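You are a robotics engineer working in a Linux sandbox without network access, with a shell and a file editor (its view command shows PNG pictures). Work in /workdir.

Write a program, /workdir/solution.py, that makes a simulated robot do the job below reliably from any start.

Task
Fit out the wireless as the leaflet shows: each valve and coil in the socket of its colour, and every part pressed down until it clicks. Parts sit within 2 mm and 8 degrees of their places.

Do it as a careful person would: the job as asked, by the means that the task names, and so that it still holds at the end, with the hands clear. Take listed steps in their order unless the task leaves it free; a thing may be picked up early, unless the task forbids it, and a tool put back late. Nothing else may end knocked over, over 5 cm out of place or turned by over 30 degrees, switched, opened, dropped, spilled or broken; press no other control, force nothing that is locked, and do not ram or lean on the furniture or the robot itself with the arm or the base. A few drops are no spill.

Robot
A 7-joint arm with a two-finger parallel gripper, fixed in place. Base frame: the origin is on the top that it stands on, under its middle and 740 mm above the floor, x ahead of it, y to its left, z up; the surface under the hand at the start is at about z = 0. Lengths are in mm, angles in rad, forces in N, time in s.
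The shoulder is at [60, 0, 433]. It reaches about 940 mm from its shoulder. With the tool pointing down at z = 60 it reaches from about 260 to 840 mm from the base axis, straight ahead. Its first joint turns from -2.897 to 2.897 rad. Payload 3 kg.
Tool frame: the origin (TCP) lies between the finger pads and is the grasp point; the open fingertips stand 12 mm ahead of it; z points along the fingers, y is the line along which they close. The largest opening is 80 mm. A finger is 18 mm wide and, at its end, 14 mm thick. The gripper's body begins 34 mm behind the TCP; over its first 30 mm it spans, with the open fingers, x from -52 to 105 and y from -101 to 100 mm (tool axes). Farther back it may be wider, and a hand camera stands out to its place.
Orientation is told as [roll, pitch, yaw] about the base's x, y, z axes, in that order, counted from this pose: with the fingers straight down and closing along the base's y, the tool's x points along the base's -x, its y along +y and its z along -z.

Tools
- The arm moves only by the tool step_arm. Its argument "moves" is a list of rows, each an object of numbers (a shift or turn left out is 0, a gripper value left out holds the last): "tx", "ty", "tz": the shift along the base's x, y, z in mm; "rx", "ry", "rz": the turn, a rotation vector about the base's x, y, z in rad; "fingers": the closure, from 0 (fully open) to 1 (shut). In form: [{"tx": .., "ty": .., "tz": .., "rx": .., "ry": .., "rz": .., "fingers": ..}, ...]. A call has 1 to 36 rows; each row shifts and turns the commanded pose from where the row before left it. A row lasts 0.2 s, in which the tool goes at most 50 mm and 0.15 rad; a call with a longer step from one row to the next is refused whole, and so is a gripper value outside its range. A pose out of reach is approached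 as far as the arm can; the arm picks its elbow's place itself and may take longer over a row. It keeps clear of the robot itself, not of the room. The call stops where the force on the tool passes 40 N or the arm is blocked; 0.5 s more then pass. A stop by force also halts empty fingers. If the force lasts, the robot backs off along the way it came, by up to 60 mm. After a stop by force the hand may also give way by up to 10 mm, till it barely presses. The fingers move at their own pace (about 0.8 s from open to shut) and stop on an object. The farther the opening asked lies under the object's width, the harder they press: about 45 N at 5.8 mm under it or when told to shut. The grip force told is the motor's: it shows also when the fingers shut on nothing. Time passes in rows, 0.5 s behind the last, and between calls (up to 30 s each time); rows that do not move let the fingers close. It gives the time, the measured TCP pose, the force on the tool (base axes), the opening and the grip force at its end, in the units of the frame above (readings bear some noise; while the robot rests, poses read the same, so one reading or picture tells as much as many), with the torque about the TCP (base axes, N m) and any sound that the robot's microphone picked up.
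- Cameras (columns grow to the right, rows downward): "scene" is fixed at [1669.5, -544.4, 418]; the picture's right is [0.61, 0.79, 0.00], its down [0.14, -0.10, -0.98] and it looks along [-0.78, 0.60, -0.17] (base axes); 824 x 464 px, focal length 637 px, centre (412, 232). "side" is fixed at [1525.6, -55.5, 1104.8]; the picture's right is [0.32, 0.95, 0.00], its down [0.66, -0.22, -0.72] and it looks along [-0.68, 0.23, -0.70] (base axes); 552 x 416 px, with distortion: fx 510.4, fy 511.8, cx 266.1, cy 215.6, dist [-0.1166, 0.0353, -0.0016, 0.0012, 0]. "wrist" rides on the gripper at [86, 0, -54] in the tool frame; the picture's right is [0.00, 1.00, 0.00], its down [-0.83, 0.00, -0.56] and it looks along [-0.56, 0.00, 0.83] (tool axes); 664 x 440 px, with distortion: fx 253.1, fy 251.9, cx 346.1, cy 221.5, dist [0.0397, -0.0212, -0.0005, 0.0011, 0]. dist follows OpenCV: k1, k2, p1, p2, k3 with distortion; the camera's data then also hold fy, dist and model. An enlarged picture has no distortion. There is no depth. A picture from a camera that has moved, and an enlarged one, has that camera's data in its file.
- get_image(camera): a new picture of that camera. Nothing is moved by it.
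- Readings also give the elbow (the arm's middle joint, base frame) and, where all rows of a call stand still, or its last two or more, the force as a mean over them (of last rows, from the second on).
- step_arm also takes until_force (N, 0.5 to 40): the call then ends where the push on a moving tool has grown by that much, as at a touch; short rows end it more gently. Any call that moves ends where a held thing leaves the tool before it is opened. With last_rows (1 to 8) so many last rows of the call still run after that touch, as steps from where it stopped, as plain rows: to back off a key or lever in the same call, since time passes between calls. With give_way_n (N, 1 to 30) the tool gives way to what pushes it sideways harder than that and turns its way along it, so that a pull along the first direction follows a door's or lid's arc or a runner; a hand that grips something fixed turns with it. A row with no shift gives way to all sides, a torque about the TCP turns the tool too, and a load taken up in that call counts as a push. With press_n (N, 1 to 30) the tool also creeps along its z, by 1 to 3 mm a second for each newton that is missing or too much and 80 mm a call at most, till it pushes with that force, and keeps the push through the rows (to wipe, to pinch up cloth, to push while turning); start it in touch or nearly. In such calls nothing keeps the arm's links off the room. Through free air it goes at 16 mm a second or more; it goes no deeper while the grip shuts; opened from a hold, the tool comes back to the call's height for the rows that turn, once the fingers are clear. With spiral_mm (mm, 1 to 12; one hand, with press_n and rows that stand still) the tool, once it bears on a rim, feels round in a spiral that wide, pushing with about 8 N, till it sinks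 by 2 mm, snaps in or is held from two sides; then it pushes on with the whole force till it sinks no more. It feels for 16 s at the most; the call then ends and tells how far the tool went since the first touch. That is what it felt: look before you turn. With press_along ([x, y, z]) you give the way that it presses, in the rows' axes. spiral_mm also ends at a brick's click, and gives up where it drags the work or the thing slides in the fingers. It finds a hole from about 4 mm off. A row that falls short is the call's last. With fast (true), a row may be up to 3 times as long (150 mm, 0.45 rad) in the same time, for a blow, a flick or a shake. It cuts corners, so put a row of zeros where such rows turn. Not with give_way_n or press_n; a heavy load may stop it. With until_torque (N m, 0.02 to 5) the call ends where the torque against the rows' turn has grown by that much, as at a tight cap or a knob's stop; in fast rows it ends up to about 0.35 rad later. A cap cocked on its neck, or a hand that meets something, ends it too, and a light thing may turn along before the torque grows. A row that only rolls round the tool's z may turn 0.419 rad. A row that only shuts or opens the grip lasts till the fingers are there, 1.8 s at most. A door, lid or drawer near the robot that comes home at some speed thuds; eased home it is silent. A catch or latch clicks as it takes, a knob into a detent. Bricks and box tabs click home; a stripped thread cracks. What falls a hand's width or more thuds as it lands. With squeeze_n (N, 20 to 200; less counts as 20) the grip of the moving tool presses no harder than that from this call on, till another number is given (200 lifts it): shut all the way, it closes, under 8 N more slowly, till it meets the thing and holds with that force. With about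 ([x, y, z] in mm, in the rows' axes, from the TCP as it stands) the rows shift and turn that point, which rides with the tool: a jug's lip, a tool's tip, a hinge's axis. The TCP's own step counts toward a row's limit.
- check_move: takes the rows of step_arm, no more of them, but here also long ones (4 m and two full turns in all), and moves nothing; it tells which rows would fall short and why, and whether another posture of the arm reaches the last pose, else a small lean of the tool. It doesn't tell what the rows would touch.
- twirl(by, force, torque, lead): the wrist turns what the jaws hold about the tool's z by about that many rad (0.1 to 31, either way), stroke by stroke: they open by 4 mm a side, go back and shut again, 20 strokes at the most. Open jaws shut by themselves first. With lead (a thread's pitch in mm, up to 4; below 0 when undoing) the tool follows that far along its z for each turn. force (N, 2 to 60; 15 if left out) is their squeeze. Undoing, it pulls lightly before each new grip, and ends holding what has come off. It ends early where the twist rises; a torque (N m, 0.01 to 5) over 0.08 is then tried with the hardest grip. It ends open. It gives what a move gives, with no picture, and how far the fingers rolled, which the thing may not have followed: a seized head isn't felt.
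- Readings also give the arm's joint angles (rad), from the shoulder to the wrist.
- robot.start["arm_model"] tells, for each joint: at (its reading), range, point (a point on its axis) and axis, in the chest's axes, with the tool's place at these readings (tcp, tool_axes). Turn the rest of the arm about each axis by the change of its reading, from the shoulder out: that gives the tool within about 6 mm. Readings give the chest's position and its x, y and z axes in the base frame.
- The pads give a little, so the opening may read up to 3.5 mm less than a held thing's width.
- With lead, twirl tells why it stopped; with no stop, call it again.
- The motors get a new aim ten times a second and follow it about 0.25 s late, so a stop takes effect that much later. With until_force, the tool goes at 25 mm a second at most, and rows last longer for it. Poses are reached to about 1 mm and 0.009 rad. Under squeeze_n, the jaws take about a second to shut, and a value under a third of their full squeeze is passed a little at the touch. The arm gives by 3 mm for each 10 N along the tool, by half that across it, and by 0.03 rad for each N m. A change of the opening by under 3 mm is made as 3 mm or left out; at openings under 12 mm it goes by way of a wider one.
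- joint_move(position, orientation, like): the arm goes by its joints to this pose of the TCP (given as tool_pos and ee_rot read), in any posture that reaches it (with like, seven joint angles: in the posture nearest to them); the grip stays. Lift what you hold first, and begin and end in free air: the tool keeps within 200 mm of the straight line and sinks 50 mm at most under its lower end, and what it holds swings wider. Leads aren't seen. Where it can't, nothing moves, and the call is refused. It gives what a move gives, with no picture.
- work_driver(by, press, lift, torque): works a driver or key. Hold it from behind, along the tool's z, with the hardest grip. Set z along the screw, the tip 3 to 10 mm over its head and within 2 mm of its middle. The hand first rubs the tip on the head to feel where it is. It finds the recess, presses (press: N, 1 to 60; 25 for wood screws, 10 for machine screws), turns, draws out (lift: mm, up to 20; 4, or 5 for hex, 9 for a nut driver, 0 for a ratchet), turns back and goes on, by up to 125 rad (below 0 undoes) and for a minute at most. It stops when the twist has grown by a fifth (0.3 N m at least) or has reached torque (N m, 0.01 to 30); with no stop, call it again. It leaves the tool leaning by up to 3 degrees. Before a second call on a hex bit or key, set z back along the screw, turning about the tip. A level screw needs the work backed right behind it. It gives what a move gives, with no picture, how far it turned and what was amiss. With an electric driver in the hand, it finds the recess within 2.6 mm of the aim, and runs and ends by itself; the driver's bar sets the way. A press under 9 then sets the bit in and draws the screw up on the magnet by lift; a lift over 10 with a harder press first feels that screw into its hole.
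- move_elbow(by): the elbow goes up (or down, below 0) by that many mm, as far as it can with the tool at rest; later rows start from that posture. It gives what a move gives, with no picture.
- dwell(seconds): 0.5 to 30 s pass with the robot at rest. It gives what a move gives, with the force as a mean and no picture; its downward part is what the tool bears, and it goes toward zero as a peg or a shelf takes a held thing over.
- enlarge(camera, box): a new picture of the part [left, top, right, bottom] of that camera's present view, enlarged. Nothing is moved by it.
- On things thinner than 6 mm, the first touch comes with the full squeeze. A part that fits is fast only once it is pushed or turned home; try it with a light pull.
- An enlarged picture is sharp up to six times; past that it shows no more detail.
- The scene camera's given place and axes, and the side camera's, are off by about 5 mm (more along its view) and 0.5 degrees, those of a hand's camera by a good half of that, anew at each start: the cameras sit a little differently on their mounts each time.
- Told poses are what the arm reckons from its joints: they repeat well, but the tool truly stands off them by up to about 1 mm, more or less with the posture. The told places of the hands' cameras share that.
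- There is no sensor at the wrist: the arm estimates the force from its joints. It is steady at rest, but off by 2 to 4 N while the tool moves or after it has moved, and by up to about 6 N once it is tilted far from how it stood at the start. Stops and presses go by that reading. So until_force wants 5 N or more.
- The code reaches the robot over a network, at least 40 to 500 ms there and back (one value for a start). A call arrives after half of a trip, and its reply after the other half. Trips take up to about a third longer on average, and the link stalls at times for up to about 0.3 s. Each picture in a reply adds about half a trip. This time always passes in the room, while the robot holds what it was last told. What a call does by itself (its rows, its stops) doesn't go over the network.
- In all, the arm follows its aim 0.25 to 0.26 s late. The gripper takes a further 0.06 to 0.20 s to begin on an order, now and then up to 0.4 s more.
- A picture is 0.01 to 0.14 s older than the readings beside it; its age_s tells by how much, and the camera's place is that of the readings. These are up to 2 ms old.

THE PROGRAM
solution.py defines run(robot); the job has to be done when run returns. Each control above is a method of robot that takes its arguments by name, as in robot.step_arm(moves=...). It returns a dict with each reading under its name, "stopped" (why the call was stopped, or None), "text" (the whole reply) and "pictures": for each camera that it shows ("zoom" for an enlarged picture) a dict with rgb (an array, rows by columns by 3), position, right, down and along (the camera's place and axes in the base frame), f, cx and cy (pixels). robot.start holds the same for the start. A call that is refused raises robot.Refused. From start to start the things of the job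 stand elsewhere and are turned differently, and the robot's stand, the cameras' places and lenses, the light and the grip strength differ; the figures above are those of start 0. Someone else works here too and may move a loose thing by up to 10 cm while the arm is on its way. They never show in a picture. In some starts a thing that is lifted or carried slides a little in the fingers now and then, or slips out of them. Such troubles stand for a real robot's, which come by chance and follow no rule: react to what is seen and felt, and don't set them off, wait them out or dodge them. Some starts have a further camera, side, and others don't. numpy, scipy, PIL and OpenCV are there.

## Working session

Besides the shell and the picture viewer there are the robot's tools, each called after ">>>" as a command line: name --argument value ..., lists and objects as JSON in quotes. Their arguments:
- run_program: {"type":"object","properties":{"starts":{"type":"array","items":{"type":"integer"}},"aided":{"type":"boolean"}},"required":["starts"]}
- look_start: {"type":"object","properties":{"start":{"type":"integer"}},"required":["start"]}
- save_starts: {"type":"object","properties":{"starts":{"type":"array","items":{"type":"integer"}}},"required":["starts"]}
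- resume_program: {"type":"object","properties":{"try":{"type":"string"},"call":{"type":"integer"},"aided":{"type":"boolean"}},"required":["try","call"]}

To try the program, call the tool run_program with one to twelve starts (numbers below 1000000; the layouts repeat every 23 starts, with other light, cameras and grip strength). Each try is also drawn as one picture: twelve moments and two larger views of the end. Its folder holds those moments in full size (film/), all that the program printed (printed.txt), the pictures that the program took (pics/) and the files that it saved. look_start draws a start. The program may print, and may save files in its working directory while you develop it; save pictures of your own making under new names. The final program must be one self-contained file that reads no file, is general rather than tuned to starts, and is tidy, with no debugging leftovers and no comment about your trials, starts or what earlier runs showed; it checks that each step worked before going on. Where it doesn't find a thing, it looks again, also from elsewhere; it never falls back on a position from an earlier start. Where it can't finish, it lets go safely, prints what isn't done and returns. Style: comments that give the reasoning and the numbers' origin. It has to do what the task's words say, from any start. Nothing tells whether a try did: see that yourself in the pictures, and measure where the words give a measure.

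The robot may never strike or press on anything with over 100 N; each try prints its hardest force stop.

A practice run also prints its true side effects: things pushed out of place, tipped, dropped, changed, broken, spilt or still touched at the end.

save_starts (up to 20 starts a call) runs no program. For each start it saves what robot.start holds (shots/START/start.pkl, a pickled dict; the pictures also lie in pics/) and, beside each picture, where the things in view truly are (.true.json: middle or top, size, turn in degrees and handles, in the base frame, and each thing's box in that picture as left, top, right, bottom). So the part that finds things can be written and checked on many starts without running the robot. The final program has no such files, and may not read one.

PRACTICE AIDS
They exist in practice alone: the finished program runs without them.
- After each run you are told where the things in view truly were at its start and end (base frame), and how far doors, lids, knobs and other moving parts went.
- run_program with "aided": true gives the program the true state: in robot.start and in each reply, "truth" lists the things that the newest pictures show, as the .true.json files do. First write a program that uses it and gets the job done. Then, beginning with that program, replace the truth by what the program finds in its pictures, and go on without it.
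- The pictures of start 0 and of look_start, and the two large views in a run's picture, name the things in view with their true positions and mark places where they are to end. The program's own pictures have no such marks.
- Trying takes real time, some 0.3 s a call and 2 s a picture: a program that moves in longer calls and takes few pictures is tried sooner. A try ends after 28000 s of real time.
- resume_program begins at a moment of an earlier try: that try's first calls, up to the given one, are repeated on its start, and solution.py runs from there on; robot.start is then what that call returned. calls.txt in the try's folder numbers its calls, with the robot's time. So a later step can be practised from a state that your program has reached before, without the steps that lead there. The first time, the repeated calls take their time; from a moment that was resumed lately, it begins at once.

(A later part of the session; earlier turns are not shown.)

>>> run_program --starts '[0,2,3,4,5,6,7,8,9,10,11]' --aided true

```text
start 0: the program ran to its end; ended at 30 s after 24 calls; force stops 0; side effects: none; picture: runs/008_start0/film.png
truly, at the start (base frame, mm): grey radio valve middle [391.0, 155.0, 26.0], turned 103.0 degrees; gold radio valve middle [776.0, 208.0, 29.0], turned 114.0 degrees; red radio valve middle [692.0, 210.0, 29.0], turned -178.0 degrees; green tuning coil middle [587.0, 58.0, 19.0], turned 79.0 degrees; blue tuning coil middle [313.0, 158.0, 29.0], turned 79.0 degrees; frame aerial middle [725.0, 290.0, 86.0], turned 0.0 degrees; screening can middle [263.0, 282.0, 36.0], turned 33.0 degrees; tuning knob middle [264.0, 362.0, 24.0], turned -116.0 degrees; beige work board middle [480.0, 310.0, 12.0], turned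 0.0 degrees
truly, at the end (base frame, mm): grey radio valve middle [391.0, 155.0, 26.0], turned 103.0 degrees; gold radio valve middle [776.0, 208.0, 29.0], turned 114.0 degrees; red radio valve middle [692.0, 210.0, 29.0], turned -178.0 degrees; green tuning coil middle [587.0, 58.0, 19.0], turned 79.0 degrees; blue tuning coil middle [313.0, 158.0, 29.0], turned 79.0 degrees; frame aerial middle [725.0, 290.0, 86.0], turned 0.0 degrees; screening can middle [263.0, 282.0, 36.0], turned 33.0 degrees; tuning knob middle [264.0, 362.0, 24.0], turned -116.0 degrees; wireless case middle [480.0, 375.0, 46.0], turned 0.0 degrees; beige work board middle [480.0, 310.0, 12.0], turned 0.0 degrees; wireless leaflet middle [850.0, 575.0, 133.0], turned 0.0 degrees
case [482.5452209  378.93935167   0.        ] -3.8276862143654976e-18
case [ 4.79466755e+02  3.75543732e+02 -2.02194446e-01] 0.05907821122547999 24 (array([-0.2142906 , -0.69990319,  2.4508288 ]), array([ 0.00314283, -0.00036753,  0.00015417]))
real 39.6021466255188 cpu 2.794982055

start 2: the program ran to its end; ended at 32 s after 25 calls; force stops 0; side effects: none; picture: runs/008_start2/film.png
truly, at the start (base frame, mm): grey radio valve middle [381.0, -383.0, 26.0], turned 90.0 degrees; gold radio valve middle [282.0, -440.0, 19.0], turned -157.0 degrees; red radio valve middle [640.0, -345.0, 60.0], turned 0.0 degrees; green tuning coil middle [628.0, -436.0, 19.0], turned -175.0 degrees; blue tuning coil middle [471.0, -393.0, 29.0], turned 79.0 degrees; frame aerial middle [786.0, -271.0, 20.0], turned -145.0 degrees; screening can middle [211.0, -228.0, 35.0], turned 116.0 degrees; tuning knob middle [245.0, -145.0, 24.0], turned 0.0 degrees; wireless case middle [480.0, -175.0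, 46.0], turned 0.0 degrees; beige work board middle [480.0, -240.0, 12.0], turned 0.0 degrees
truly, at the end (base frame, mm): grey radio valve middle [381.0, -383.0, 26.0], turned 90.0 degrees; gold radio valve middle [282.0, -440.0, 19.0], turned -157.0 degrees; red radio valve middle [640.0, -345.0, 60.0], turned 0.0 degrees; green tuning coil middle [628.0, -436.0, 19.0], turned -175.0 degrees; blue tuning coil middle [471.0, -393.0, 29.0], turned 79.0 degrees; frame aerial middle [786.0, -271.0, 20.0], turned -145.0 degrees; screening can middle [211.0, -228.0, 35.0], turned 116.0 degrees; tuning knob middle [245.0, -145.0, 24.0], turned 0.0 degrees; wireless case middle [480.0, -175.0, 46.0], turned 0.0 degrees; beige work board middle [480.0, -240.0, 12.0], turned 0.0 degrees; wireless leaflet middle [850.0, 25.0, 133.0], turned 0.0 degrees
case [ 470.23395222 -175.15960988    0.        ] -1.0
case [ 4.78663536e+02 -1.75184064e+02 -3.66179761e-01] -0.11194708240567243 24 (array([-1.92070644,  3.62968788,  1.60258811]), array([0.00059854, 0.00063445, 0.00257565]))
real 38.871660470962524 cpu 2.956921188

start 3: the program ran to its end; ended at 32 s after 25 calls; force stops 0; side effects: none; picture: runs/008_start3/film.png
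truly, at the start (base frame, mm): grey radio valve middle [533.0, 112.0, 17.0], turned -39.0 degrees; gold radio valve middle [508.0, 258.0, 29.0], turned 79.0 degrees; red radio valve middle [696.0, 231.0, 29.0], turned 20.0 degrees; green tuning coil middle [259.0, 171.0, 29.0], turned 164.0 degrees; blue tuning coil middle [386.0, 119.0, 21.0], turned -90.0 degrees; frame aerial middle [790.0, 253.0, 18.0], turned 98.0 degrees; screening can middle [216.0, 271.0, 36.0], turned 102.0 degrees; tuning knob middle [310.0, 255.0, 24.0], turned 93.0 degrees; wireless case middle [480.0, 375.0, 46.0], turned 0.0 degrees; beige work board middle [480.0, 310.0, 12.0], turned 0.0 degrees
truly, at the end (base frame, mm): grey radio valve middle [533.0, 112.0, 17.0], turned -39.0 degrees; gold radio valve middle [508.0, 258.0, 29.0], turned 79.0 degrees; red radio valve middle [696.0, 231.0, 29.0], turned 20.0 degrees; green tuning coil middle [259.0, 171.0, 29.0], turned 164.0 degrees; blue tuning coil middle [386.0, 119.0, 21.0], turned -90.0 degrees; frame aerial middle [790.0, 253.0, 18.0], turned 98.0 degrees; screening can middle [216.0, 271.0, 36.0], turned 102.0 degrees; tuning knob middle [310.0, 255.0, 24.0], turned 93.0 degrees; wireless case middle [480.0, 375.0, 46.0], turned 0.0 degrees; beige work board middle [480.0, 310.0, 12.0], turned 0.0 degrees; wireless leaflet middle [850.0, 575.0, 133.0], turned 0.0 degrees
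case [474.05951615 370.56029086   0.        ] -4.0
case [ 4.80927924e+02  3.75196804e+02 -1.19891685e-01] 0.019252060541492883 24 (array([-2.3636107 ,  0.95905523, -1.81583297]), array([ 0.00063798,  0.00564347, -0.00429881]))
real 47.27010369300842 cpu 2.934496343

start 4: the program ran to its end; ended at 29 s after 24 calls; force stops 0; side effects: none; picture: runs/008_start4/film.png
truly, at the start (base frame, mm): grey radio valve middle [547.0, 100.0, 16.0], turned -137.0 degrees; gold radio valve middle [269.0, 184.0, 29.0], turned -3.0 degrees; red radio valve middle [728.0, 201.0, 29.0], turned -18.0 degrees; green tuning coil middle [490.0, 260.0, 29.0], turned 82.0 degrees; blue tuning coil middle [498.0, 126.0, 24.0], turned -155.0 degrees; frame aerial middle [725.0, 290.0, 86.0], turned 0.0 degrees; screening can middle [251.0, 257.0, 36.0], turned 111.0 degrees; tuning knob middle [245.0, 405.0, 24.0], turned 0.0 degrees; wireless case middle [480.0, 375.0, 46.0], turned 0.0 degrees
truly, at the end (base frame, mm): grey radio valve middle [547.0, 100.0, 16.0], turned -137.0 degrees; gold radio valve middle [269.0, 184.0, 29.0], turned -3.0 degrees; red radio valve middle [728.0, 201.0, 29.0], turned -18.0 degrees; green tuning coil middle [490.0, 260.0, 29.0], turned 82.0 degrees; blue tuning coil middle [498.0, 126.0, 24.0], turned -155.0 degrees; frame aerial middle [725.0, 290.0, 86.0], turned 0.0 degrees; screening can middle [251.0, 257.0, 36.0], turned 111.0 degrees; tuning knob middle [245.0, 405.0, 24.0], turned 0.0 degrees; wireless case middle [480.0, 375.0, 46.0], turned 0.0 degrees; beige work board middle [480.0, 310.0, 12.0], turned 0.0 degrees; wireless leaflet middle [850.0, 575.0, 133.0], turned 0.0 degrees
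case [470.887857   373.82577841   0.        ] -1.0
case [4.79509794e+02 3.74854112e+02 1.66233330e-01] 0.07423007850703674 24 (array([-0.46478146, -0.62469341,  1.38524113]), array([0.00079289, 0.00331714, 0.00014274]))
real 44.13628387451172 cpu 2.779821565

start 5: the program ran to its end; ended at 27 s after 24 calls; force stops 0; side effects: none; picture: runs/008_start5/film.png
truly, at the start (base frame, mm): grey radio valve middle [284.0, 261.0, 26.0], turned 91.0 degrees; gold radio valve middle [637.0, 106.0, 19.0], turned -174.0 degrees; red radio valve middle [640.0, 205.0, 60.0], turned 0.0 degrees; green tuning coil middle [569.0, 117.0, 21.0], turned -64.0 degrees; blue tuning coil middle [347.0, 78.0, 19.0], turned -100.0 degrees; frame aerial middle [755.0, 290.0, 27.0], turned 160.0 degrees; screening can middle [263.0, 395.0, 36.0], turned 152.0 degrees; tuning knob middle [173.0, 269.0, 24.0], turned -107.0 degrees
truly, at the end (base frame, mm): grey radio valve middle [284.0, 261.0, 26.0], turned 91.0 degrees; gold radio valve middle [637.0, 106.0, 19.0], turned -174.0 degrees; red radio valve middle [640.0, 205.0, 60.0], turned 0.0 degrees; green tuning coil middle [569.0, 117.0, 21.0], turned -64.0 degrees; blue tuning coil middle [347.0, 78.0, 19.0], turned -100.0 degrees; frame aerial middle [755.0, 290.0, 27.0], turned 160.0 degrees; screening can middle [263.0, 395.0, 36.0], turned 152.0 degrees; tuning knob middle [173.0, 269.0, 24.0], turned -107.0 degrees; wireless case middle [480.0, 375.0, 46.0], turned 0.0 degrees; beige work board middle [480.0, 310.0, 12.0], turned 0.0 degrees; wireless leaflet middle [850.0, 575.0, 133.0], turned 0.0 degrees
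case [465.87966947 372.92475948   0.        ] -2.0
case [ 4.79512936e+02  3.74899082e+02 -2.61182062e-01] 0.000997417276721928 12 (array([-1.31706446,  2.5629264 ,  0.55716696]), array([ 2.89925726e-03, -2.91382712e-03,  6.63269351e-05]))
real 35.63384747505188 cpu 2.761095214

start 6: the program ran to its end; ended at 29 s after 27 calls; force stops 0; side effects: none; picture: runs/008_start6/film.png
truly, at the start (base frame, mm): grey radio valve middle [346.0, 265.0, 26.0], turned -84.0 degrees; gold radio valve middle [455.0, 437.0, 19.0], turned 58.0 degrees; red radio valve middle [326.0, 711.0, 29.0], turned 155.0 degrees; green tuning coil middle [432.0, 560.0, 20.0], turned -56.0 degrees; blue tuning coil middle [437.0, 487.0, 19.0], turned -83.0 degrees; frame aerial middle [260.0, 725.0, 86.0], turned 90.0 degrees; screening can middle [265.0, 293.0, 36.0], turned 127.0 degrees; tuning knob middle [145.0, 281.0, 24.0], turned 112.0 degrees; wireless case middle [175.0, 480.0, 46.0], turned 90.0 degrees; beige work board middle [240.0, 480.0, 12.0], turned 90.0 degrees
truly, at the end (base frame, mm): grey radio valve middle [346.0, 265.0, 26.0], turned -84.0 degrees; gold radio valve middle [455.0, 437.0, 19.0], turned 58.0 degrees; red radio valve middle [326.0, 711.0, 29.0], turned 155.0 degrees; green tuning coil middle [432.0, 560.0, 20.0], turned -56.0 degrees; blue tuning coil middle [437.0, 487.0, 19.0], turned -83.0 degrees; frame aerial middle [260.0, 725.0, 86.0], turned 90.0 degrees; screening can middle [265.0, 293.0, 36.0], turned 127.0 degrees; tuning knob middle [145.0, 281.0, 24.0], turned 112.0 degrees; wireless case middle [175.0, 480.0, 46.0], turned 90.0 degrees; beige work board middle [240.0, 480.0, 12.0], turned 90.0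 degrees; wireless leaflet middle [-38.0, 850.0, 133.0], turned 90.0 degrees
case [177.21762451 475.53344489   0.        ] 89.0
case [ 1.75318035e+02  4.80564814e+02 -4.28404998e-01] 89.9118585163012 24 (array([ 1.70540768,  1.84469998, -5.34548341]), array([ 0.00117004,  0.00383397, -0.00295569]))
real 49.317079305648804 cpu 3.03185643

start 7: the program ran to its end; ended at 25 s after 23 calls; force stops 0; side effects: none; picture: runs/008_start7/film.png
truly, at the start (base frame, mm): grey radio valve middle [548.0, -65.0, 16.0], turned 105.0 degrees; gold radio valve middle [421.0, -60.0, 29.0], turned -153.0 degrees; red radio valve middle [601.0, 280.0, 29.0], turned 127.0 degrees; green tuning coil middle [587.0, 107.0, 29.0], turned 137.0 degrees; blue tuning coil middle [695.0, 87.0, 19.0], turned 115.0 degrees; frame aerial middle [709.0, 392.0, 18.0], turned 175.0 degrees; screening can middle [338.0, 54.0, 36.0], turned 111.0 degrees; tuning knob middle [269.0, 122.0, 24.0], turned 171.0 degrees; wireless case middle [428.0, 251.0, 46.0], turned 45.0 degrees; beige work board middle [474.0, 205.0, 12.0], turned 45.0 degrees
truly, at the end (base frame, mm): grey radio valve middle [548.0, -65.0, 16.0], turned 105.0 degrees; gold radio valve middle [421.0, -60.0, 29.0], turned -153.0 degrees; red radio valve middle [601.0, 280.0, 29.0], turned 127.0 degrees; green tuning coil middle [587.0, 107.0, 29.0], turned 137.0 degrees; blue tuning coil middle [695.0, 87.0, 19.0], turned 115.0 degrees; frame aerial middle [709.0, 392.0, 18.0], turned 175.0 degrees; screening can middle [338.0, 54.0, 36.0], turned 111.0 degrees; tuning knob middle [269.0, 122.0, 24.0], turned 171.0 degrees; wireless case middle [428.0, 251.0, 46.0], turned 45.0 degrees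; beige work board middle [474.0, 205.0, 12.0], turned 45.0 degrees
case [434.27415503 249.39196137   0.        ] 45.0
case [4.27214104e+02 2.51856716e+02 1.25996500e-01] 44.95232101798929 22 (array([-0.53984009, -3.32040993,  0.54528842]), array([0.00403228, 0.00346034, 0.00091922]))
real 44.65111708641052 cpu 2.760074431

start 8: the program ran to its end; ended at 32 s after 24 calls; force stops 0; side effects: none; picture: runs/008_start8/film.png
truly, at the start (base frame, mm): grey radio valve middle [341.0, -70.0, 26.0], turned 129.0 degrees; gold radio valve middle [402.0, 53.0, 29.0], turned 138.0 degrees; red radio valve middle [603.0, 273.0, 52.0], turned -34.0 degrees; green tuning coil middle [574.0, 33.0, 21.0], turned -100.0 degrees; blue tuning coil middle [568.0, 225.0, 29.0], turned 127.0 degrees; frame aerial middle [640.0, 347.0, 28.0], turned -177.0 degrees; screening can middle [276.0, -25.0, 36.0], turned 46.0 degrees; tuning knob middle [260.0, 139.0, 24.0], turned -101.0 degrees; wireless case middle [428.0, 251.0, 46.0], turned 45.0 degrees; beige work board middle [474.0, 205.0, 12.0], turned 45.0 degrees; wireless leaflet middle [548.0, 654.0, 133.0], turned 45.0 degrees
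truly, at the end (base frame, mm): grey radio valve middle [341.0, -70.0, 26.0], turned 129.0 degrees; gold radio valve middle [402.0, 53.0, 29.0], turned 138.0 degrees; red radio valve middle [603.0, 273.0, 52.0], turned -34.0 degrees; green tuning coil middle [574.0, 33.0, 21.0], turned -100.0 degrees; blue tuning coil middle [568.0, 225.0, 29.0], turned 127.0 degrees; frame aerial middle [640.0, 347.0, 28.0], turned -177.0 degrees; screening can middle [276.0, -25.0, 36.0], turned 46.0 degrees; tuning knob middle [260.0, 139.0, 24.0], turned -101.0 degrees; wireless case middle [428.0, 251.0, 46.0], turned 45.0 degrees; beige work board middle [474.0, 205.0, 12.0], turned 45.0 degrees
case [421.8655302  252.62741361   0.        ] 44.0
case [428.13509795 251.2674991   -0.59249715] 44.92563497180611 24 (array([-1.88619038, -0.3953379 , -1.02683853]), array([-0.00022756, -0.00597084,  0.00277849]))
real 50.23589849472046 cpu 2.986571735

start 9: the program ran to its end; ended at 27 s after 27 calls; force stops 0; side effects: none; picture: runs/008_start9/film.png
truly, at the start (base frame, mm): grey radio valve middle [655.0, -123.0, 16.0], turned -44.0 degrees; gold radio valve middle [640.0, 91.0, 29.0], turned 126.0 degrees; red radio valve middle [731.0, 294.0, 29.0], turned 109.0 degrees; green tuning coil middle [793.0, 186.0, 19.0], turned 148.0 degrees; blue tuning coil middle [766.0, 138.0, 19.0], turned 17.0 degrees; frame aerial middle [727.0, 381.0, 19.0], turned -107.0 degrees; screening can middle [370.0, 0.0, 36.0], turned 133.0 degrees; tuning knob middle [276.0, 71.0, 24.0], turned 45.0 degrees; wireless case middle [463.0, 216.0, 46.0], turned 45.0 degrees; beige work board middle [509.0, 170.0, 12.0], turned 45.0 degrees
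truly, at the end (base frame, mm): grey radio valve middle [655.0, -123.0, 16.0], turned -44.0 degrees; gold radio valve middle [640.0, 91.0, 29.0], turned 126.0 degrees; red radio valve middle [731.0, 294.0, 29.0], turned 109.0 degrees; green tuning coil middle [793.0, 186.0, 19.0], turned 148.0 degrees; blue tuning coil middle [766.0, 138.0, 19.0], turned 17.0 degrees; frame aerial middle [727.0, 381.0, 19.0], turned -107.0 degrees; screening can middle [370.0, 0.0, 36.0], turned 133.0 degrees; tuning knob middle [276.0, 71.0, 24.0], turned 45.0 degrees; wireless case middle [463.0, 216.0, 46.0], turned 45.0 degrees; beige work board middle [509.0, 170.0, 12.0], turned 45.0 degrees; wireless leaflet middle [584.0, 619.0, 133.0], turned 45.0 degrees
case [462.87065467 210.12662516   0.        ] 43.0
case [4.62774104e+02 2.15206343e+02 2.32858220e-01] 45.124831251383725 24 (array([-1.20897036, -0.89417799, -1.58587957]), array([-0.00327297, -0.00011764,  0.00107592]))
real 44.417176485061646 cpu 2.973690837

start 10: the program ran to its end; ended at 34 s after 26 calls; force stops 0; side effects: none; picture: runs/008_start10/film.png
truly, at the start (base frame, mm): grey radio valve middle [226.0, -392.0, 26.0], turned -179.0 degrees; gold radio valve middle [202.0, -310.0, 29.0], turned 67.0 degrees; red radio valve middle [715.0, -358.0, 29.0], turned -42.0 degrees; green tuning coil middle [346.0, -423.0, 19.0], turned 0.0 degrees; blue tuning coil middle [537.0, -445.0, 19.0], turned -45.0 degrees; frame aerial middle [437.0, -266.0, 63.0], turned -2.0 degrees; screening can middle [194.0, -238.0, 35.0], turned 80.0 degrees; tuning knob middle [280.0, -236.0, 24.0], turned 126.0 degrees; wireless case middle [480.0, -175.0, 46.0], turned 0.0 degrees;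 beige work board middle [480.0, -240.0, 12.0], turned 0.0 degrees
truly, at the end (base frame, mm): grey radio valve middle [226.0, -392.0, 26.0], turned -179.0 degrees; gold radio valve middle [202.0, -310.0, 29.0], turned 67.0 degrees; red radio valve middle [715.0, -358.0, 29.0], turned -42.0 degrees; green tuning coil middle [346.0, -423.0, 19.0], turned 0.0 degrees; blue tuning coil middle [537.0, -445.0, 19.0], turned -45.0 degrees; frame aerial middle [437.0, -266.0, 63.0], turned -2.0 degrees; screening can middle [194.0, -238.0, 35.0], turned 80.0 degrees; tuning knob middle [280.0, -236.0, 24.0], turned 126.0 degrees; wireless case middle [480.0, -175.0, 46.0], turned 0.0 degrees; beige work board middle [480.0, -240.0, 12.0], turned 0.0 degrees; wireless leaflet middle [850.0, 25.0, 133.0], turned 0.0 degrees
case [ 479.46406873 -174.39158345    0.        ] -1.0
case [ 4.80943986e+02 -1.75250552e+02 -3.02493075e-01] 0.06256077021112681 23 (array([ 0.11617235, -1.17965995, -0.18579199]), array([ 0.00045385, -0.00017929,  0.00399713]))
real 50.42222356796265 cpu 2.919387942

start 11: the program ran to its end; ended at 37 s after 26 calls; force stops 0; side effects: none; picture: runs/008_start11/film.png
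truly, at the start (base frame, mm): grey radio valve middle [386.0, 435.0, 17.0], turned -56.0 degrees; gold radio valve middle [383.0, 568.0, 22.0], turned 30.0 degrees; red radio valve middle [295.0, 640.0, 60.0], turned 90.0 degrees; green tuning coil middle [247.0, 478.0, 29.0], turned -146.0 degrees; blue tuning coil middle [274.0, 745.0, 29.0], turned 163.0 degrees; frame aerial middle [210.0, 725.0, 86.0], turned 90.0 degrees; screening can middle [211.0, 271.0, 36.0], turned -139.0 degrees; tuning knob middle [111.0, 278.0, 24.0], turned 23.0 degrees; wireless case middle [125.0, 480.0, 46.0], turned 90.0 degrees; beige work board middle [190.0, 480.0, 12.0], turned 90.0 degrees; wireless leaflet middle [-75.0, 850.0, 133.0], turned 90.0 degrees
truly, at the end (base frame, mm): grey radio valve middle [386.0, 435.0, 17.0], turned -56.0 degrees; gold radio valve middle [383.0, 568.0, 22.0], turned 30.0 degrees; red radio valve middle [295.0, 640.0, 60.0], turned 90.0 degrees; green tuning coil middle [247.0, 478.0, 29.0], turned -146.0 degrees; blue tuning coil middle [274.0, 745.0, 29.0], turned 163.0 degrees; frame aerial middle [210.0, 725.0, 86.0], turned 90.0 degrees; screening can middle [211.0, 271.0, 36.0], turned -139.0 degrees; tuning knob middle [111.0, 278.0, 24.0], turned 23.0 degrees; wireless case middle [125.0, 480.0, 46.0], turned 90.0 degrees; beige work board middle [190.0, 480.0, 12.0], turned 90.0 degrees
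case [127.45346216 476.07224409   0.        ] 88.0
case [1.25770294e+02 4.81337339e+02 1.29928104e-02] 89.91239175672828 23 (array([-0.97669073, -0.5650998 , -0.45568532]), array([-0.00068677,  0.00303184, -0.00143403]))
real 52.30180287361145 cpu 2.978398138
```

```bash
cd /workdir && ls && cat src/a_head.py src/b_arm.py
```

```text
cal0.npy
collect.py
e1.py
e2.py
e3.py
explib.py
list.py
meas1.py
meas2.py
meas3.py
mont.py
pics
runs
shots
solution.py
src
start0
t1.py
"""Fit out the wireless as its leaflet shows.

The program finds the case and the loose parts with the wrist camera, fits a
model of each part to the pictures, and plans every pick and set-down against
a model of the hand, the arm and the table.  Lengths are in mm, angles in rad.
Poses are 4x4 matrices, in the base frame unless their name says otherwise.
"""
import itertools

import cv2
import numpy as np
from scipy import ndimage
from scipy.optimize import least_squares
from scipy.spatial.transform import Rotation

DEG = np.pi / 180
UP = np.array([0.0, 0.0, 1.0])


# --------------------------------------------------------------------------
# Rigid motions
# --------------------------------------------------------------------------

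def turn(axis, angle):
    """Rotation matrices about axis 0, 1 or 2; angle may be an array."""
    angle = np.asarray(angle, float)
    i, j = (axis + 1) % 3, (axis + 2) % 3
    R = np.zeros(angle.shape + (3, 3))
    R[..., axis, axis] = 1
    R[..., i, i] = R[..., j, j] = np.cos(angle)
    R[..., j, i] = np.sin(angle)
    R[..., i, j] = -np.sin(angle)
    return R


def pose(R=np.eye(3), p=(0, 0, 0)):
    R, p = np.asarray(R, float), np.asarray(p, float)
    T = np.zeros(np.broadcast_shapes(R.shape[:-2], p.shape[:-1]) + (4, 4))
    T[..., :3, :3], T[..., :3, 3], T[..., 3, 3] = R, p, 1
    return T


def inv(T):
    R = np.swapaxes(T[..., :3, :3], -1, -2)
    return pose(R, -np.einsum('...ij,...j->...i', R, T[..., :3, 3]))


def carry(T, points):
    """The points (n, 3) or the point (3,) moved by each of the poses T."""
    points = np.asarray(points, float)
    if points.ndim == 1:
        return T[..., :3, :3] @ points + T[..., :3, 3]
    return points @ np.swapaxes(T[..., :3, :3], -1, -2) + T[..., None, :3, 3]


def shifted(T, by):
    return pose(T[..., :3, :3], T[..., :3, 3] + by)


def small_motion(x):
    """The pose for a shift x[:3] and a rotation vector x[3:6]."""
    return pose(Rotation.from_rotvec(x[..., 3:6]).as_matrix(), x[..., :3])


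def difference(A, B):
    """Shift and rotation vector that take pose A to pose B."""
    return B[:3, 3] - A[:3, 3], Rotation.from_matrix(B[:3, :3] @ A[:3, :3].T).as_rotvec()


def unit(v):
    return v / np.maximum(np.linalg.norm(v, axis=-1, keepdims=True), 1e-9)


def frame_along(z):
    """Rotations whose z axis is z and whose y axis is level."""
    z = unit(np.asarray(z, float))
    return turn(2, np.arctan2(z[..., 1], z[..., 0])) @ turn(1, np.arccos(np.clip(z[..., 2], -1, 1)))


def grid(*axes):
    """All combinations of the values given, one column for each axis."""
    return np.stack(np.meshgrid(*axes, indexing='ij'), -1).reshape(-1, len(axes)).astype(float)


def spaced(low, high, step):
    """From low to high inclusive, at most step apart."""
    return np.linspace(low, high, int(np.ceil(abs(high - low) / step)) + 1)


# --------------------------------------------------------------------------
# The arm: link lengths as robot.start["arm_model"] gives them, at zero readings
# --------------------------------------------------------------------------

SHOULDER = np.array([60.0, 0.0, 433.0])
UPPER_ARM = np.array([82.5, 0.0, 316.0])
FOREARM = np.array([-82.5, 0.0, 384.0])
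WRIST_TO_TCP = np.array([-88.0, 0.0, 207.0])
JOINT_LOW = np.array([-2.862, -1.727, -2.862, 0.105, -2.862, -0.575, -3.647])
JOINT_HIGH = np.array([2.862, 1.727, 2.862, 3.036, 2.862, 3.124, 2.076])
FINGERS_DOWN = np.diag([-1.0, 1.0, -1.0])


def links(q):
    """Poses of the upper arm, the elbow, the forearm, the wrist and the tool."""
    q = np.moveaxis(np.asarray(q, float), -1, 0)
    R3 = turn(2, q[0]) @ turn(1, q[1]) @ turn(2, q[2])
    R4 = R3 @ turn(1, q[3])
    R5 = R4 @ turn(2, q[4])
    R6 = R5 @ turn(1, q[5])
    elbow = SHOULDER + R3 @ UPPER_ARM
    wrist = elbow + R4 @ FOREARM
    return (pose(R3, SHOULDER), pose(R4, elbow), pose(R5, wrist), pose(R6, wrist),
            pose(R6 @ turn(2, q[6]), wrist + R6 @ WRIST_TO_TCP))


def postures(T, step=0.06):
    """Joint angles that reach the tool poses T (n, 4, 4), and the index of each one's pose.

    The last joint is stepped through its range; the other six then follow in
    closed form, since the first three axes meet and so do the fifth and sixth.
    """
    which, q7 = grid(np.arange(len(T)), np.arange(JOINT_LOW[6] + 0.1, JOINT_HIGH[6] - 0.1, step)).T
    which = which.astype(int)
    R6 = T[which, :3, :3] @ turn(2, -q7)
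    v = np.einsum('nji,nj->ni', R6, SHOULDER - T[which, :3, 3]) + WRIST_TO_TCP
    a, b = np.linalg.norm(UPPER_ARM), np.linalg.norm(FOREARM)
    bend = np.arctan2(UPPER_ARM[0], UPPER_ARM[2]) - np.arctan2(FOREARM[0], FOREARM[2])
    found = []
    with np.errstate(invalid='ignore', divide='ignore'):
        q4 = bend + np.arccos(((v ** 2).sum(1) - a * a - b * b) / (2 * a * b))
        m = -FOREARM - turn(1, -q4) @ UPPER_ARM
        for wrist_side in (1, -1):
            q6 = -np.arctan2(v[:, 0], v[:, 2]) + wrist_side * np.arccos(m[:, 2] / np.hypot(v[:, 0], v[:, 2]))
            w = np.einsum('nij,nj->ni', turn(1, q6), v)
            q5 = np.arctan2(0, m[:, 0]) - np.arctan2(w[:, 1], w[:, 0])
            R3 = R6 @ turn(1, -q6) @ turn(2, -q5) @ turn(1, -q4)
            for s in (1, -1):
                q = np.stack([np.arctan2(s * R3[:, 1, 2], s * R3[:, 0, 2]), s * np.arccos(R3[:, 2, 2]),
                              np.arctan2(s * R3[:, 2, 1], -s * R3[:, 2, 0]), q4, q5, q6, q7], 1)
                q = (q - JOINT_LOW) % (2 * np.pi) + JOINT_LOW
                good = (q < JOINT_HIGH).all(1)
                found.append((q[good], which[good]))
    return np.concatenate([f[0] for f in found]), np.concatenate([f[1] for f in found])


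def jacobian(q):
    """Tool speed (m and rad) for each joint's speed, for postures (n, 7)."""
    upper, elbow, fore, wrist, tool = links(q)
    axes = np.stack([np.broadcast_to(UP, (len(q), 3)), turn(2, q[:, 0])[:, :, 1], upper[:, :3, 2], elbow[:, :3, 1],
                     fore[:, :3, 2], wrist[:, :3, 1], tool[:, :3, 2]], 1)
    points = np.stack([T[:, :3, 3] for T in (upper, upper, upper, elbow, fore, wrist, tool)], 1)
    return np.swapaxes(np.concatenate([np.cross(axes, points[:, -1:] - points) / 1000, axes], 2), 1, 2)


def follow(q, T):
    """The postures that the arm comes to from q (n, 7) by short straight moves to T; NaN where it can't."""
    q = q.copy()
    for _ in range(12):
        now = links(q)[-1]
        error = np.concatenate([(T[..., :3, 3] - now[:, :3, 3]) / 1000, Rotation.from_matrix(
            T[..., :3, :3] @ np.swapaxes(now[:, :3, :3], 1, 2)).as_rotvec()], 1)
        J = jacobian(q)
        step = np.swapaxes(J, 1, 2) @ np.linalg.solve(J @ np.swapaxes(J, 1, 2) + 1e-4 * np.eye(6), error[..., None])
        q += step[..., 0] / np.maximum(1, np.abs(step).max(1) / 0.2)
    q[np.abs(error).max(1) > 1e-3] = np.nan
    return q


def awkwardness(q):
    """A cost for postures near a joint's end or a singularity, or with the elbow swung out."""
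    room = np.minimum(q - JOINT_LOW, JOINT_HIGH - q)
    cramped = (np.maximum(0, 0.45 - room) ** 2).sum(1) * 25
    agility = np.linalg.svd(jacobian(q) * np.array([1, 1, 1, 0.3, 0.3, 0.3])[:, None], compute_uv=False)[:, -1]
    _, elbow, fore, _, _ = links(q)
    reach = unit(fore[:, :3, 3] - SHOULDER)
    out = elbow[:, :3, 3] - SHOULDER
    out = unit(out - reach * (out * reach).sum(1, keepdims=True))
    swing = np.arccos(np.clip((out * unit(UP - reach * reach[:, 2:])).sum(1), -1, 1))
    return (cramped + 40 * np.maximum(0, 0.08 - agility) + swing ** 2 + 0.1 * q[:, 2] ** 2
            + np.where(room.min(1) < 0.1, np.inf, 0))
```

```bash
cd /workdir && cat src/c_shapes.py
```

```text
# --------------------------------------------------------------------------
# Shapes.  All sizes were read off enlarged, calibrated wrist pictures.
# --------------------------------------------------------------------------

def box_distance(points, low, high):
    d = np.maximum(np.asarray(low) - points, points - np.asarray(high))
    return np.linalg.norm(np.maximum(d, 0), axis=-1) + np.minimum(d.max(-1), 0)


def post_distance(points, x, y, radius, top):
    side, above = np.hypot(points[..., 0] - x, points[..., 1] - y) - radius, points[..., 2] - top
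    return np.hypot(np.maximum(side, 0), np.maximum(above, 0)) + np.minimum(np.maximum(side, above), 0)


def box_faces(low, high, step):
    """Points on a box's faces, with their normals."""
    points, normals = [], []
    for axis, (sign, end) in itertools.product(range(3), ((-1, low), (1, high))):
        face = grid(*[[end[k]] if k == axis else spaced(low[k], high[k], step) for k in range(3)])
        points.append(face)
        normals.append(np.tile(sign * np.eye(3)[axis], (len(face), 1)))
    return np.concatenate(points), np.concatenate(normals)


def box_points(low, high, step):
    return np.unique(box_faces(low, high, step)[0], axis=0)


def ring(radius, z, count):
    a = np.arange(count) * 2 * np.pi / count
    return np.stack([radius * np.cos(a), radius * np.sin(a), np.full(count, float(z))], 1)


PIN_LENGTH, PIN_RADIUS = 11.0, 2.0
FOUR_PINS, TWO_PINS, NO_PINS = ring(8, 0, 4), ring(9.5, 0, 2), np.zeros((0, 3))


class Shape:
    """A turned body with pins and bars; z runs up its axis from the face that it seats on.

    profile lists (z, radius, colour of the stretch that follows), from the axis at the
    bottom round to the axis at the top.  grips lists the heights where the pads may take it.
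    """

    def __init__(self, profile, pins=NO_PINS, bars=(), grips=()):
        self.profile, self.pins, self.bars, self.grips = profile, pins, bars, grips
        self.z, self.r = np.array([p[:2] for p in profile], float).T
        self.top = max([self.z.max()] + [high[2] for _, high in bars])
        self.bottom = -PIN_LENGTH if len(pins) else 0.0
        self.middle = np.array([0, 0, (self.top + self.bottom) / 2])
        self.points, self.normals, self.colours = self.surface(4.0)
        tips = [pins + [0, 0, z] for z in (-PIN_LENGTH, -PIN_LENGTH / 2)]
        self.hull = np.concatenate([self.surface(7.0)[0]] + tips + ([wire_points(7.0)] if bars else []))
        self.reach = np.linalg.norm(self.hull - self.middle, axis=1).max()
        # Distances from the turned body, tabulated over (z, radius) in cells of 0.25 mm.
        solid = np.zeros((640, 240), np.uint8)
        outline = np.stack([self.r, self.z + 32], 1)
        cv2.fillPoly(solid, [np.round(outline * 4).astype(np.int32)], 1)
        self.table = (ndimage.distance_transform_edt(1 - solid) - ndimage.distance_transform_edt(solid)
                      + np.where(solid, 1.0, 0.0)) / 4

    def surface(self, step):
        """Points about step apart on the body and the bars, with normals and colour names."""
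        points, normals, colours = [], [], []
        for (z0, r0, colour), (z1, r1, _) in zip(self.profile, self.profile[1:]):
            length = np.hypot(z1 - z0, r1 - r0)
            rows = max(1, round(length / step))
            for t in (np.arange(rows) + 0.5) / rows if step < 5 else np.arange(rows) / rows:
                r = r0 + t * (r1 - r0)
                count = max(1, round(2 * np.pi * r / step * (min(1, length / step) if step < 5 else 1)))
                points.append(ring(r, z0 + t * (z1 - z0), count))
                normals.append(ring((z1 - z0) / length, (r0 - r1) / length, count))
                colours += [colour] * count
        for low, high in self.bars:
            inset = 2 * (step < 5)
            p, n = box_faces(np.add(low, inset), np.subtract(high, inset), step)
            points.append(p + inset * n)
            normals.append(n)
            colours += ['beech'] * len(p)
        return np.concatenate(points), np.concatenate(normals), np.array(colours)

    def distance(self, points, pins=True, wires=True):
        """Signed distance from points, given in the shape's frame."""
        z, r = (points[..., 2] + 32) * 4, np.hypot(points[..., 0], points[..., 1]) * 4
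        i, j = np.clip(z, 0, 639), np.minimum(r, 239)
        d = self.table[(i + 0.5).astype(int), (j + 0.5).astype(int)]
        beyond = np.hypot(z - i, r - j) / 4
        d = np.where(beyond > 0, np.hypot(d, beyond), d)
        for pin in self.pins if pins else ():
            along = points[..., 2] - np.clip(points[..., 2], PIN_RADIUS - PIN_LENGTH, 0)
            d = np.minimum(d, np.sqrt((points[..., 0] - pin[0]) ** 2 + (points[..., 1] - pin[1]) ** 2 + along ** 2)
                           - PIN_RADIUS)
        for low, high in self.bars:
            d = np.minimum(d, box_distance(points, low, high))
        if self.bars and wires:
            half = WIRES[0] / np.sqrt(2) + 1
            d = np.minimum(d, box_distance((points - [0, 0, CROSS]) @ turn(1, 45 * DEG),
                                           (-half, -1, -half), (half, 1, half)))
        return d

    def width(self, height):
        """How wide the shape is between pads that are centred at this height."""
        near = np.abs(self.hull[:, 2] - height) < 7
        return 2 * np.abs(self.hull[near, 1]).max()


# The aerial's bars cross at this height; three square turns of wire have these half diagonals.
CROSS, WIRES = 90.0, (40.0, 33.0, 26.0)


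def wire_points(step):
    t = spaced(0, 1, step / (WIRES[0] * np.sqrt(2)))
    return np.concatenate([np.stack([sx * WIRES[0] * t, 0 * t, CROSS + sz * WIRES[0] * (1 - t)], 1)
                           for sx in (-1, 1) for sz in (-1, 1)])


def valve(colour, radius, top):
    return Shape([(0, 0, 'brown'), (0, 16, 'brown'), (20, 16, 'brown'), (20, 15, colour), (32, radius, colour),
                  (top - 25, radius, colour), (top - 15, 11.8, 'black'), (top - 5, 11.5, 'black'),
                  (top - 1, 7, 'black'), (top, 0, None)], FOUR_PINS, grips=[10] + list(spaced(36, top - 27, 4)))


def coil(colour, top):
    return Shape([(0, 0, 'brown'), (0, 16, 'brown'), (20, 16, 'brown'), (20, 19, 'brown'), (24, 19, 'brown'),
                  (24, 18, colour), (top - 4, 18, 'brown'), (top - 4, 19, 'brown'), (top, 19, 'brown'), (top, 0, None)],
                 TWO_PINS, grips=spaced(34, top - 14, 4))


SHAPES = {
    'grey valve': valve('grey', 16, 68),
    'gold valve': valve('gold', 19, 82),
    'red valve': valve('red', 19, 82),
    'green coil': coil('green', 58),
    'blue coil': coil('blue', 70),
    'can': Shape([(90, 0, 'inside'), (90, 23, 'inside'), (0, 23, 'metal'), (0, 25.5, 'metal'), (90, 25.5, 'metal'),
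                  (93, 23.5, 'metal'), (93, 0, None)], grips=spaced(40, 80, 8)),
    'aerial': Shape([(0, 0, 'brown'), (0, 16, 'brown'), (20, 16, 'brown'), (20, 0, None)], TWO_PINS,
                    bars=[((-4, -4, 20), (4, 4, 135)), ((-45, -4, CROSS - 4), (45, 4, CROSS + 4))],
                    grips=(10, 33, 37, 112, 124)),
    'knob': Shape([(0, 0, 'cream'), (0, 27, 'cream'), (3, 27, 'cream'), (3, 13.5, 'brown'), (24, 13.5, 'brown'),
                   (27, 11.5, 'brown'), (27, 0, None)], grips=(19, 22)),
}

# The leaflet's steps 2 to 7; the parts of one step may go in either order.
STEPS = (('grey valve',), ('can',), ('gold valve', 'red valve'), ('aerial',), ('green coil', 'blue coil'), ('knob',))

# The work board's frame: origin on the table under the board's middle, x along the rack,
# y from the rack to the case.  The case's frame has the same axes, under the case's middle.
BOARD_TOP, RACK_TOP, PANEL_TOP, SOCKET_TOP, SPINDLE_TOP = 10.0, 24.0, 68.0, 80.0, 82.0
CASE_ON_BOARD = pose(p=(0, 65, 0))
CASE_BOX = ((-140, -80, BOARD_TOP), (140, 80, PANEL_TOP))
BOARD_BOX = ((-310, -165, 0), (310, 165, BOARD_TOP))
RACK_BOXES = (((-190, -127.5, 0), (190, -82.5, RACK_TOP)), ((220, -42.5, 0), (270, 2.5, RACK_TOP)))
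RACK_HOLES = [(x, -105) for x in (-160, -80, 0, 80, 160)] + [(245, -20)]
LEAFLET_BOX = ((160, 168, 0), (580, 362, 266))
LEAFLET_LEAN = 20 * DEG
# Each socket's place on the case, its radius and its colour.
SOCKETS = {'grey valve': (-98, 38, 22, 'grey'), 'gold valve': (-28, 38, 20, 'gold'), 'red valve': (38, 38, 20, 'red'),
           'aerial': (105, 38, 20, 'cream'), 'green coil': (-98, -40, 20, 'green'), 'blue coil': (-28, -40, 20, 'blue')}
SPINDLE = (70, -40)
SEATS = {name: (x, y, SOCKET_TOP) for name, (x, y, _, _) in SOCKETS.items()}
SEATS.update({'can': (-98, 38, PANEL_TOP), 'knob': SPINDLE + (PANEL_TOP,)})
# The robot's stand, in the base frame.
STAND_BOX = ((-195, -142, 68), (150, 214, 101))


def finger_points(opening):
    """Points on both fingers in the tool frame: the pad, the slanting shank and the root."""
    tip = box_points((-9, 0, -6), (9, 14, 12), 4.7)
    tip[:, 2] -= np.where((tip[:, 2] > 11) & (np.abs(tip[:, 0]) > 8), 2.5, 0)
    shank = box_points((-10, 8, -22), (10, 15, -6), 6)
    shank[:, 1] += (-6 - shank[:, 2]) * 0.65
    one = np.concatenate([tip, shank, box_points((-10.5, 12, -34), (10.5, 26, -22), 7)]) + [0, opening / 2, 0]
    return np.concatenate([one, one * [1, -1, 1]])


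def hand_points(step):
    """Points on the gripper's body, the camera on its stalk, the block opposite and the flange."""
    body = box_points((-1, -102, -102), (1, 102, -34), np.minimum(step, 11) * 1.0)
    body = np.concatenate([body[np.abs(body[:, 0]) > 0.5], grid((-0.5, 0, 0.5), spaced(-102, 102, step), [-34]),
                           grid((-0.5, 0, 0.5), (-102, 102), spaced(-102, -34, step))])
    body[:, 0] *= np.interp(-body[:, 2], (34, 42, 80), (18, 22, 31))
    camera = box_points((-13, -13, -13), (13, 13, 13), step) @ turn(1, -34 * DEG).T + [92.5, 0, -64]
    stalk = box_points((0, -5, -5), (56, 5, 5), step) @ turn(1, -22 * DEG).T + [30, 0, -93]
    flange = [ring(45, z, int(290 / step)) for z in spaced(-155, -106, 2 * step)]
    return np.concatenate([body, camera, stalk, box_points((-52, -17, -84), (-30, 17, -44), step),
                           box_points((-38, -90, -142), (38, -44, -106), 2 * step),
                           box_points((-12, 44, -127), (12, 103, -102), 2 * step)] + flange)


HAND_FINE, HAND_COARSE = hand_points(8), hand_points(24)

# Balls that cover the arm: (index into links(), centre in that link's frame, radius).
ARM_BALLS = ([(3, (-88, 0, z), 52) for z in (40, 0, -35)] + [(3, (-40, 0, 0), 55), (3, (0, -12, 0), 58)]
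             + [(2, (0, 72, 0), 60), (2, (0, 70, -60), 52), (2, (0, 55, -125), 50), (2, (0, 20, -190), 66),
                (2, (0, 0, -260), 66), (1, (-50, -20, 70), 75), (1, (0, 40, 0), 72), (1, (0, -40, 0), 72)])


class World:
    """What stands where: the board, the case and the parts."""

    def __init__(self, board, case, parts=()):
        self.board, self.case, self.parts = board, case, dict(parts)

    def without(self, *names):
        return World(self.board, self.case, {n: T for n, T in self.parts.items() if n not in names})

    def with_part(self, name, T):
        return World(self.board, self.case, {**self.parts, name: T})

    def seat(self, name):
        return self.case @ pose(p=SEATS[name])

    def floor_distance(self, points):
        """Distance from the table and the board."""
        return np.minimum(points[..., 2], box_distance(carry(inv(self.board), points), *BOARD_BOX))

    def distance(self, points, floor=True, within=40.0):
        """Distance of points (..., 3) from the nearest thing; exact only up to `within`."""
        flat = points.reshape(-1, 3)
        d = np.full(len(flat), within)
        on_board, on_case = carry(inv(self.board), flat), carry(inv(self.case), flat)

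        def add(local, low, high, measure):
            near = np.flatnonzero(local[:, 2] < high[2] + within)
            for k in (1, 0):
                c = local[near, k]
                near = near[(c > low[k] - within) & (c < high[k] + within)]
            if len(near):
                d[near] = np.minimum(d[near], measure(local[near]))

        def add_box(local, box):
            add(local, *box, lambda p: box_distance(p, *box))

        if floor:
            np.minimum(d, flat[:, 2], out=d)
            add_box(on_board, BOARD_BOX)
        for box in RACK_BOXES:
            add_box(on_board, box)
        add_box(on_case, CASE_BOX)
        add_box(flat, STAND_BOX)
        for x, y, r, top in [s[:3] + (SOCKET_TOP,) for s in SOCKETS.values()] + [SPINDLE + (3, SPINDLE_TOP)]:
            add(on_case, (x - r, y - r), (x + r, y + r, top), lambda p: post_distance(p, x, y, r, top))
        for x, y, r, top in ((0, 30, 135, 70), (50, 0, 110, 520), (-140, 165, 55, 2000)):  # foot, column, pole
            add(flat, (x - r, y - r), (x + r, y + r, top), lambda p: post_distance(p, x, y, r, top))
        add(on_board, *LEAFLET_BOX, lambda p: np.maximum(
            box_distance(p, *LEAFLET_BOX),
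            (LEAFLET_BOX[0][1] - p[:, 1]) * np.cos(LEAFLET_LEAN) + p[:, 2] * np.sin(LEAFLET_LEAN)))
        for name, T in self.parts.items():
            shape, middle = SHAPES[name], carry(T, SHAPES[name].middle)
            add(flat, middle - shape.reach, middle + shape.reach, lambda p: shape.distance(carry(inv(T), p)))
        return d.reshape(points.shape[:-1])

    def gap(self, T, points, **options):
        """The least distance of the points from anything, for each of the poses T."""
        return self.distance(carry(T, points), **options).min(-1)

    def arm_gap(self, q, held=NO_PINS):
        """The least distance of the arm from anything, and of the hand from the arm, for postures (n, 7)."""
        frames = links(q)
        centres = np.stack([carry(frames[k], c) for k, c, _ in ARM_BALLS], 1)
        radii = np.array([r for _, _, r in ARM_BALLS])
        gap = (self.distance(centres, within=120.0) - radii).min(1)
        hand = carry(frames[-1], np.concatenate([HAND_COARSE[HAND_COARSE[:, 2] > -103][::2], held]))
        own = np.linalg.norm(hand[:, :, None] - centres[:, None, 7:10], axis=-1) - radii[7:10]
        return np.minimum(gap, own.min((1, 2)) + 10)
```

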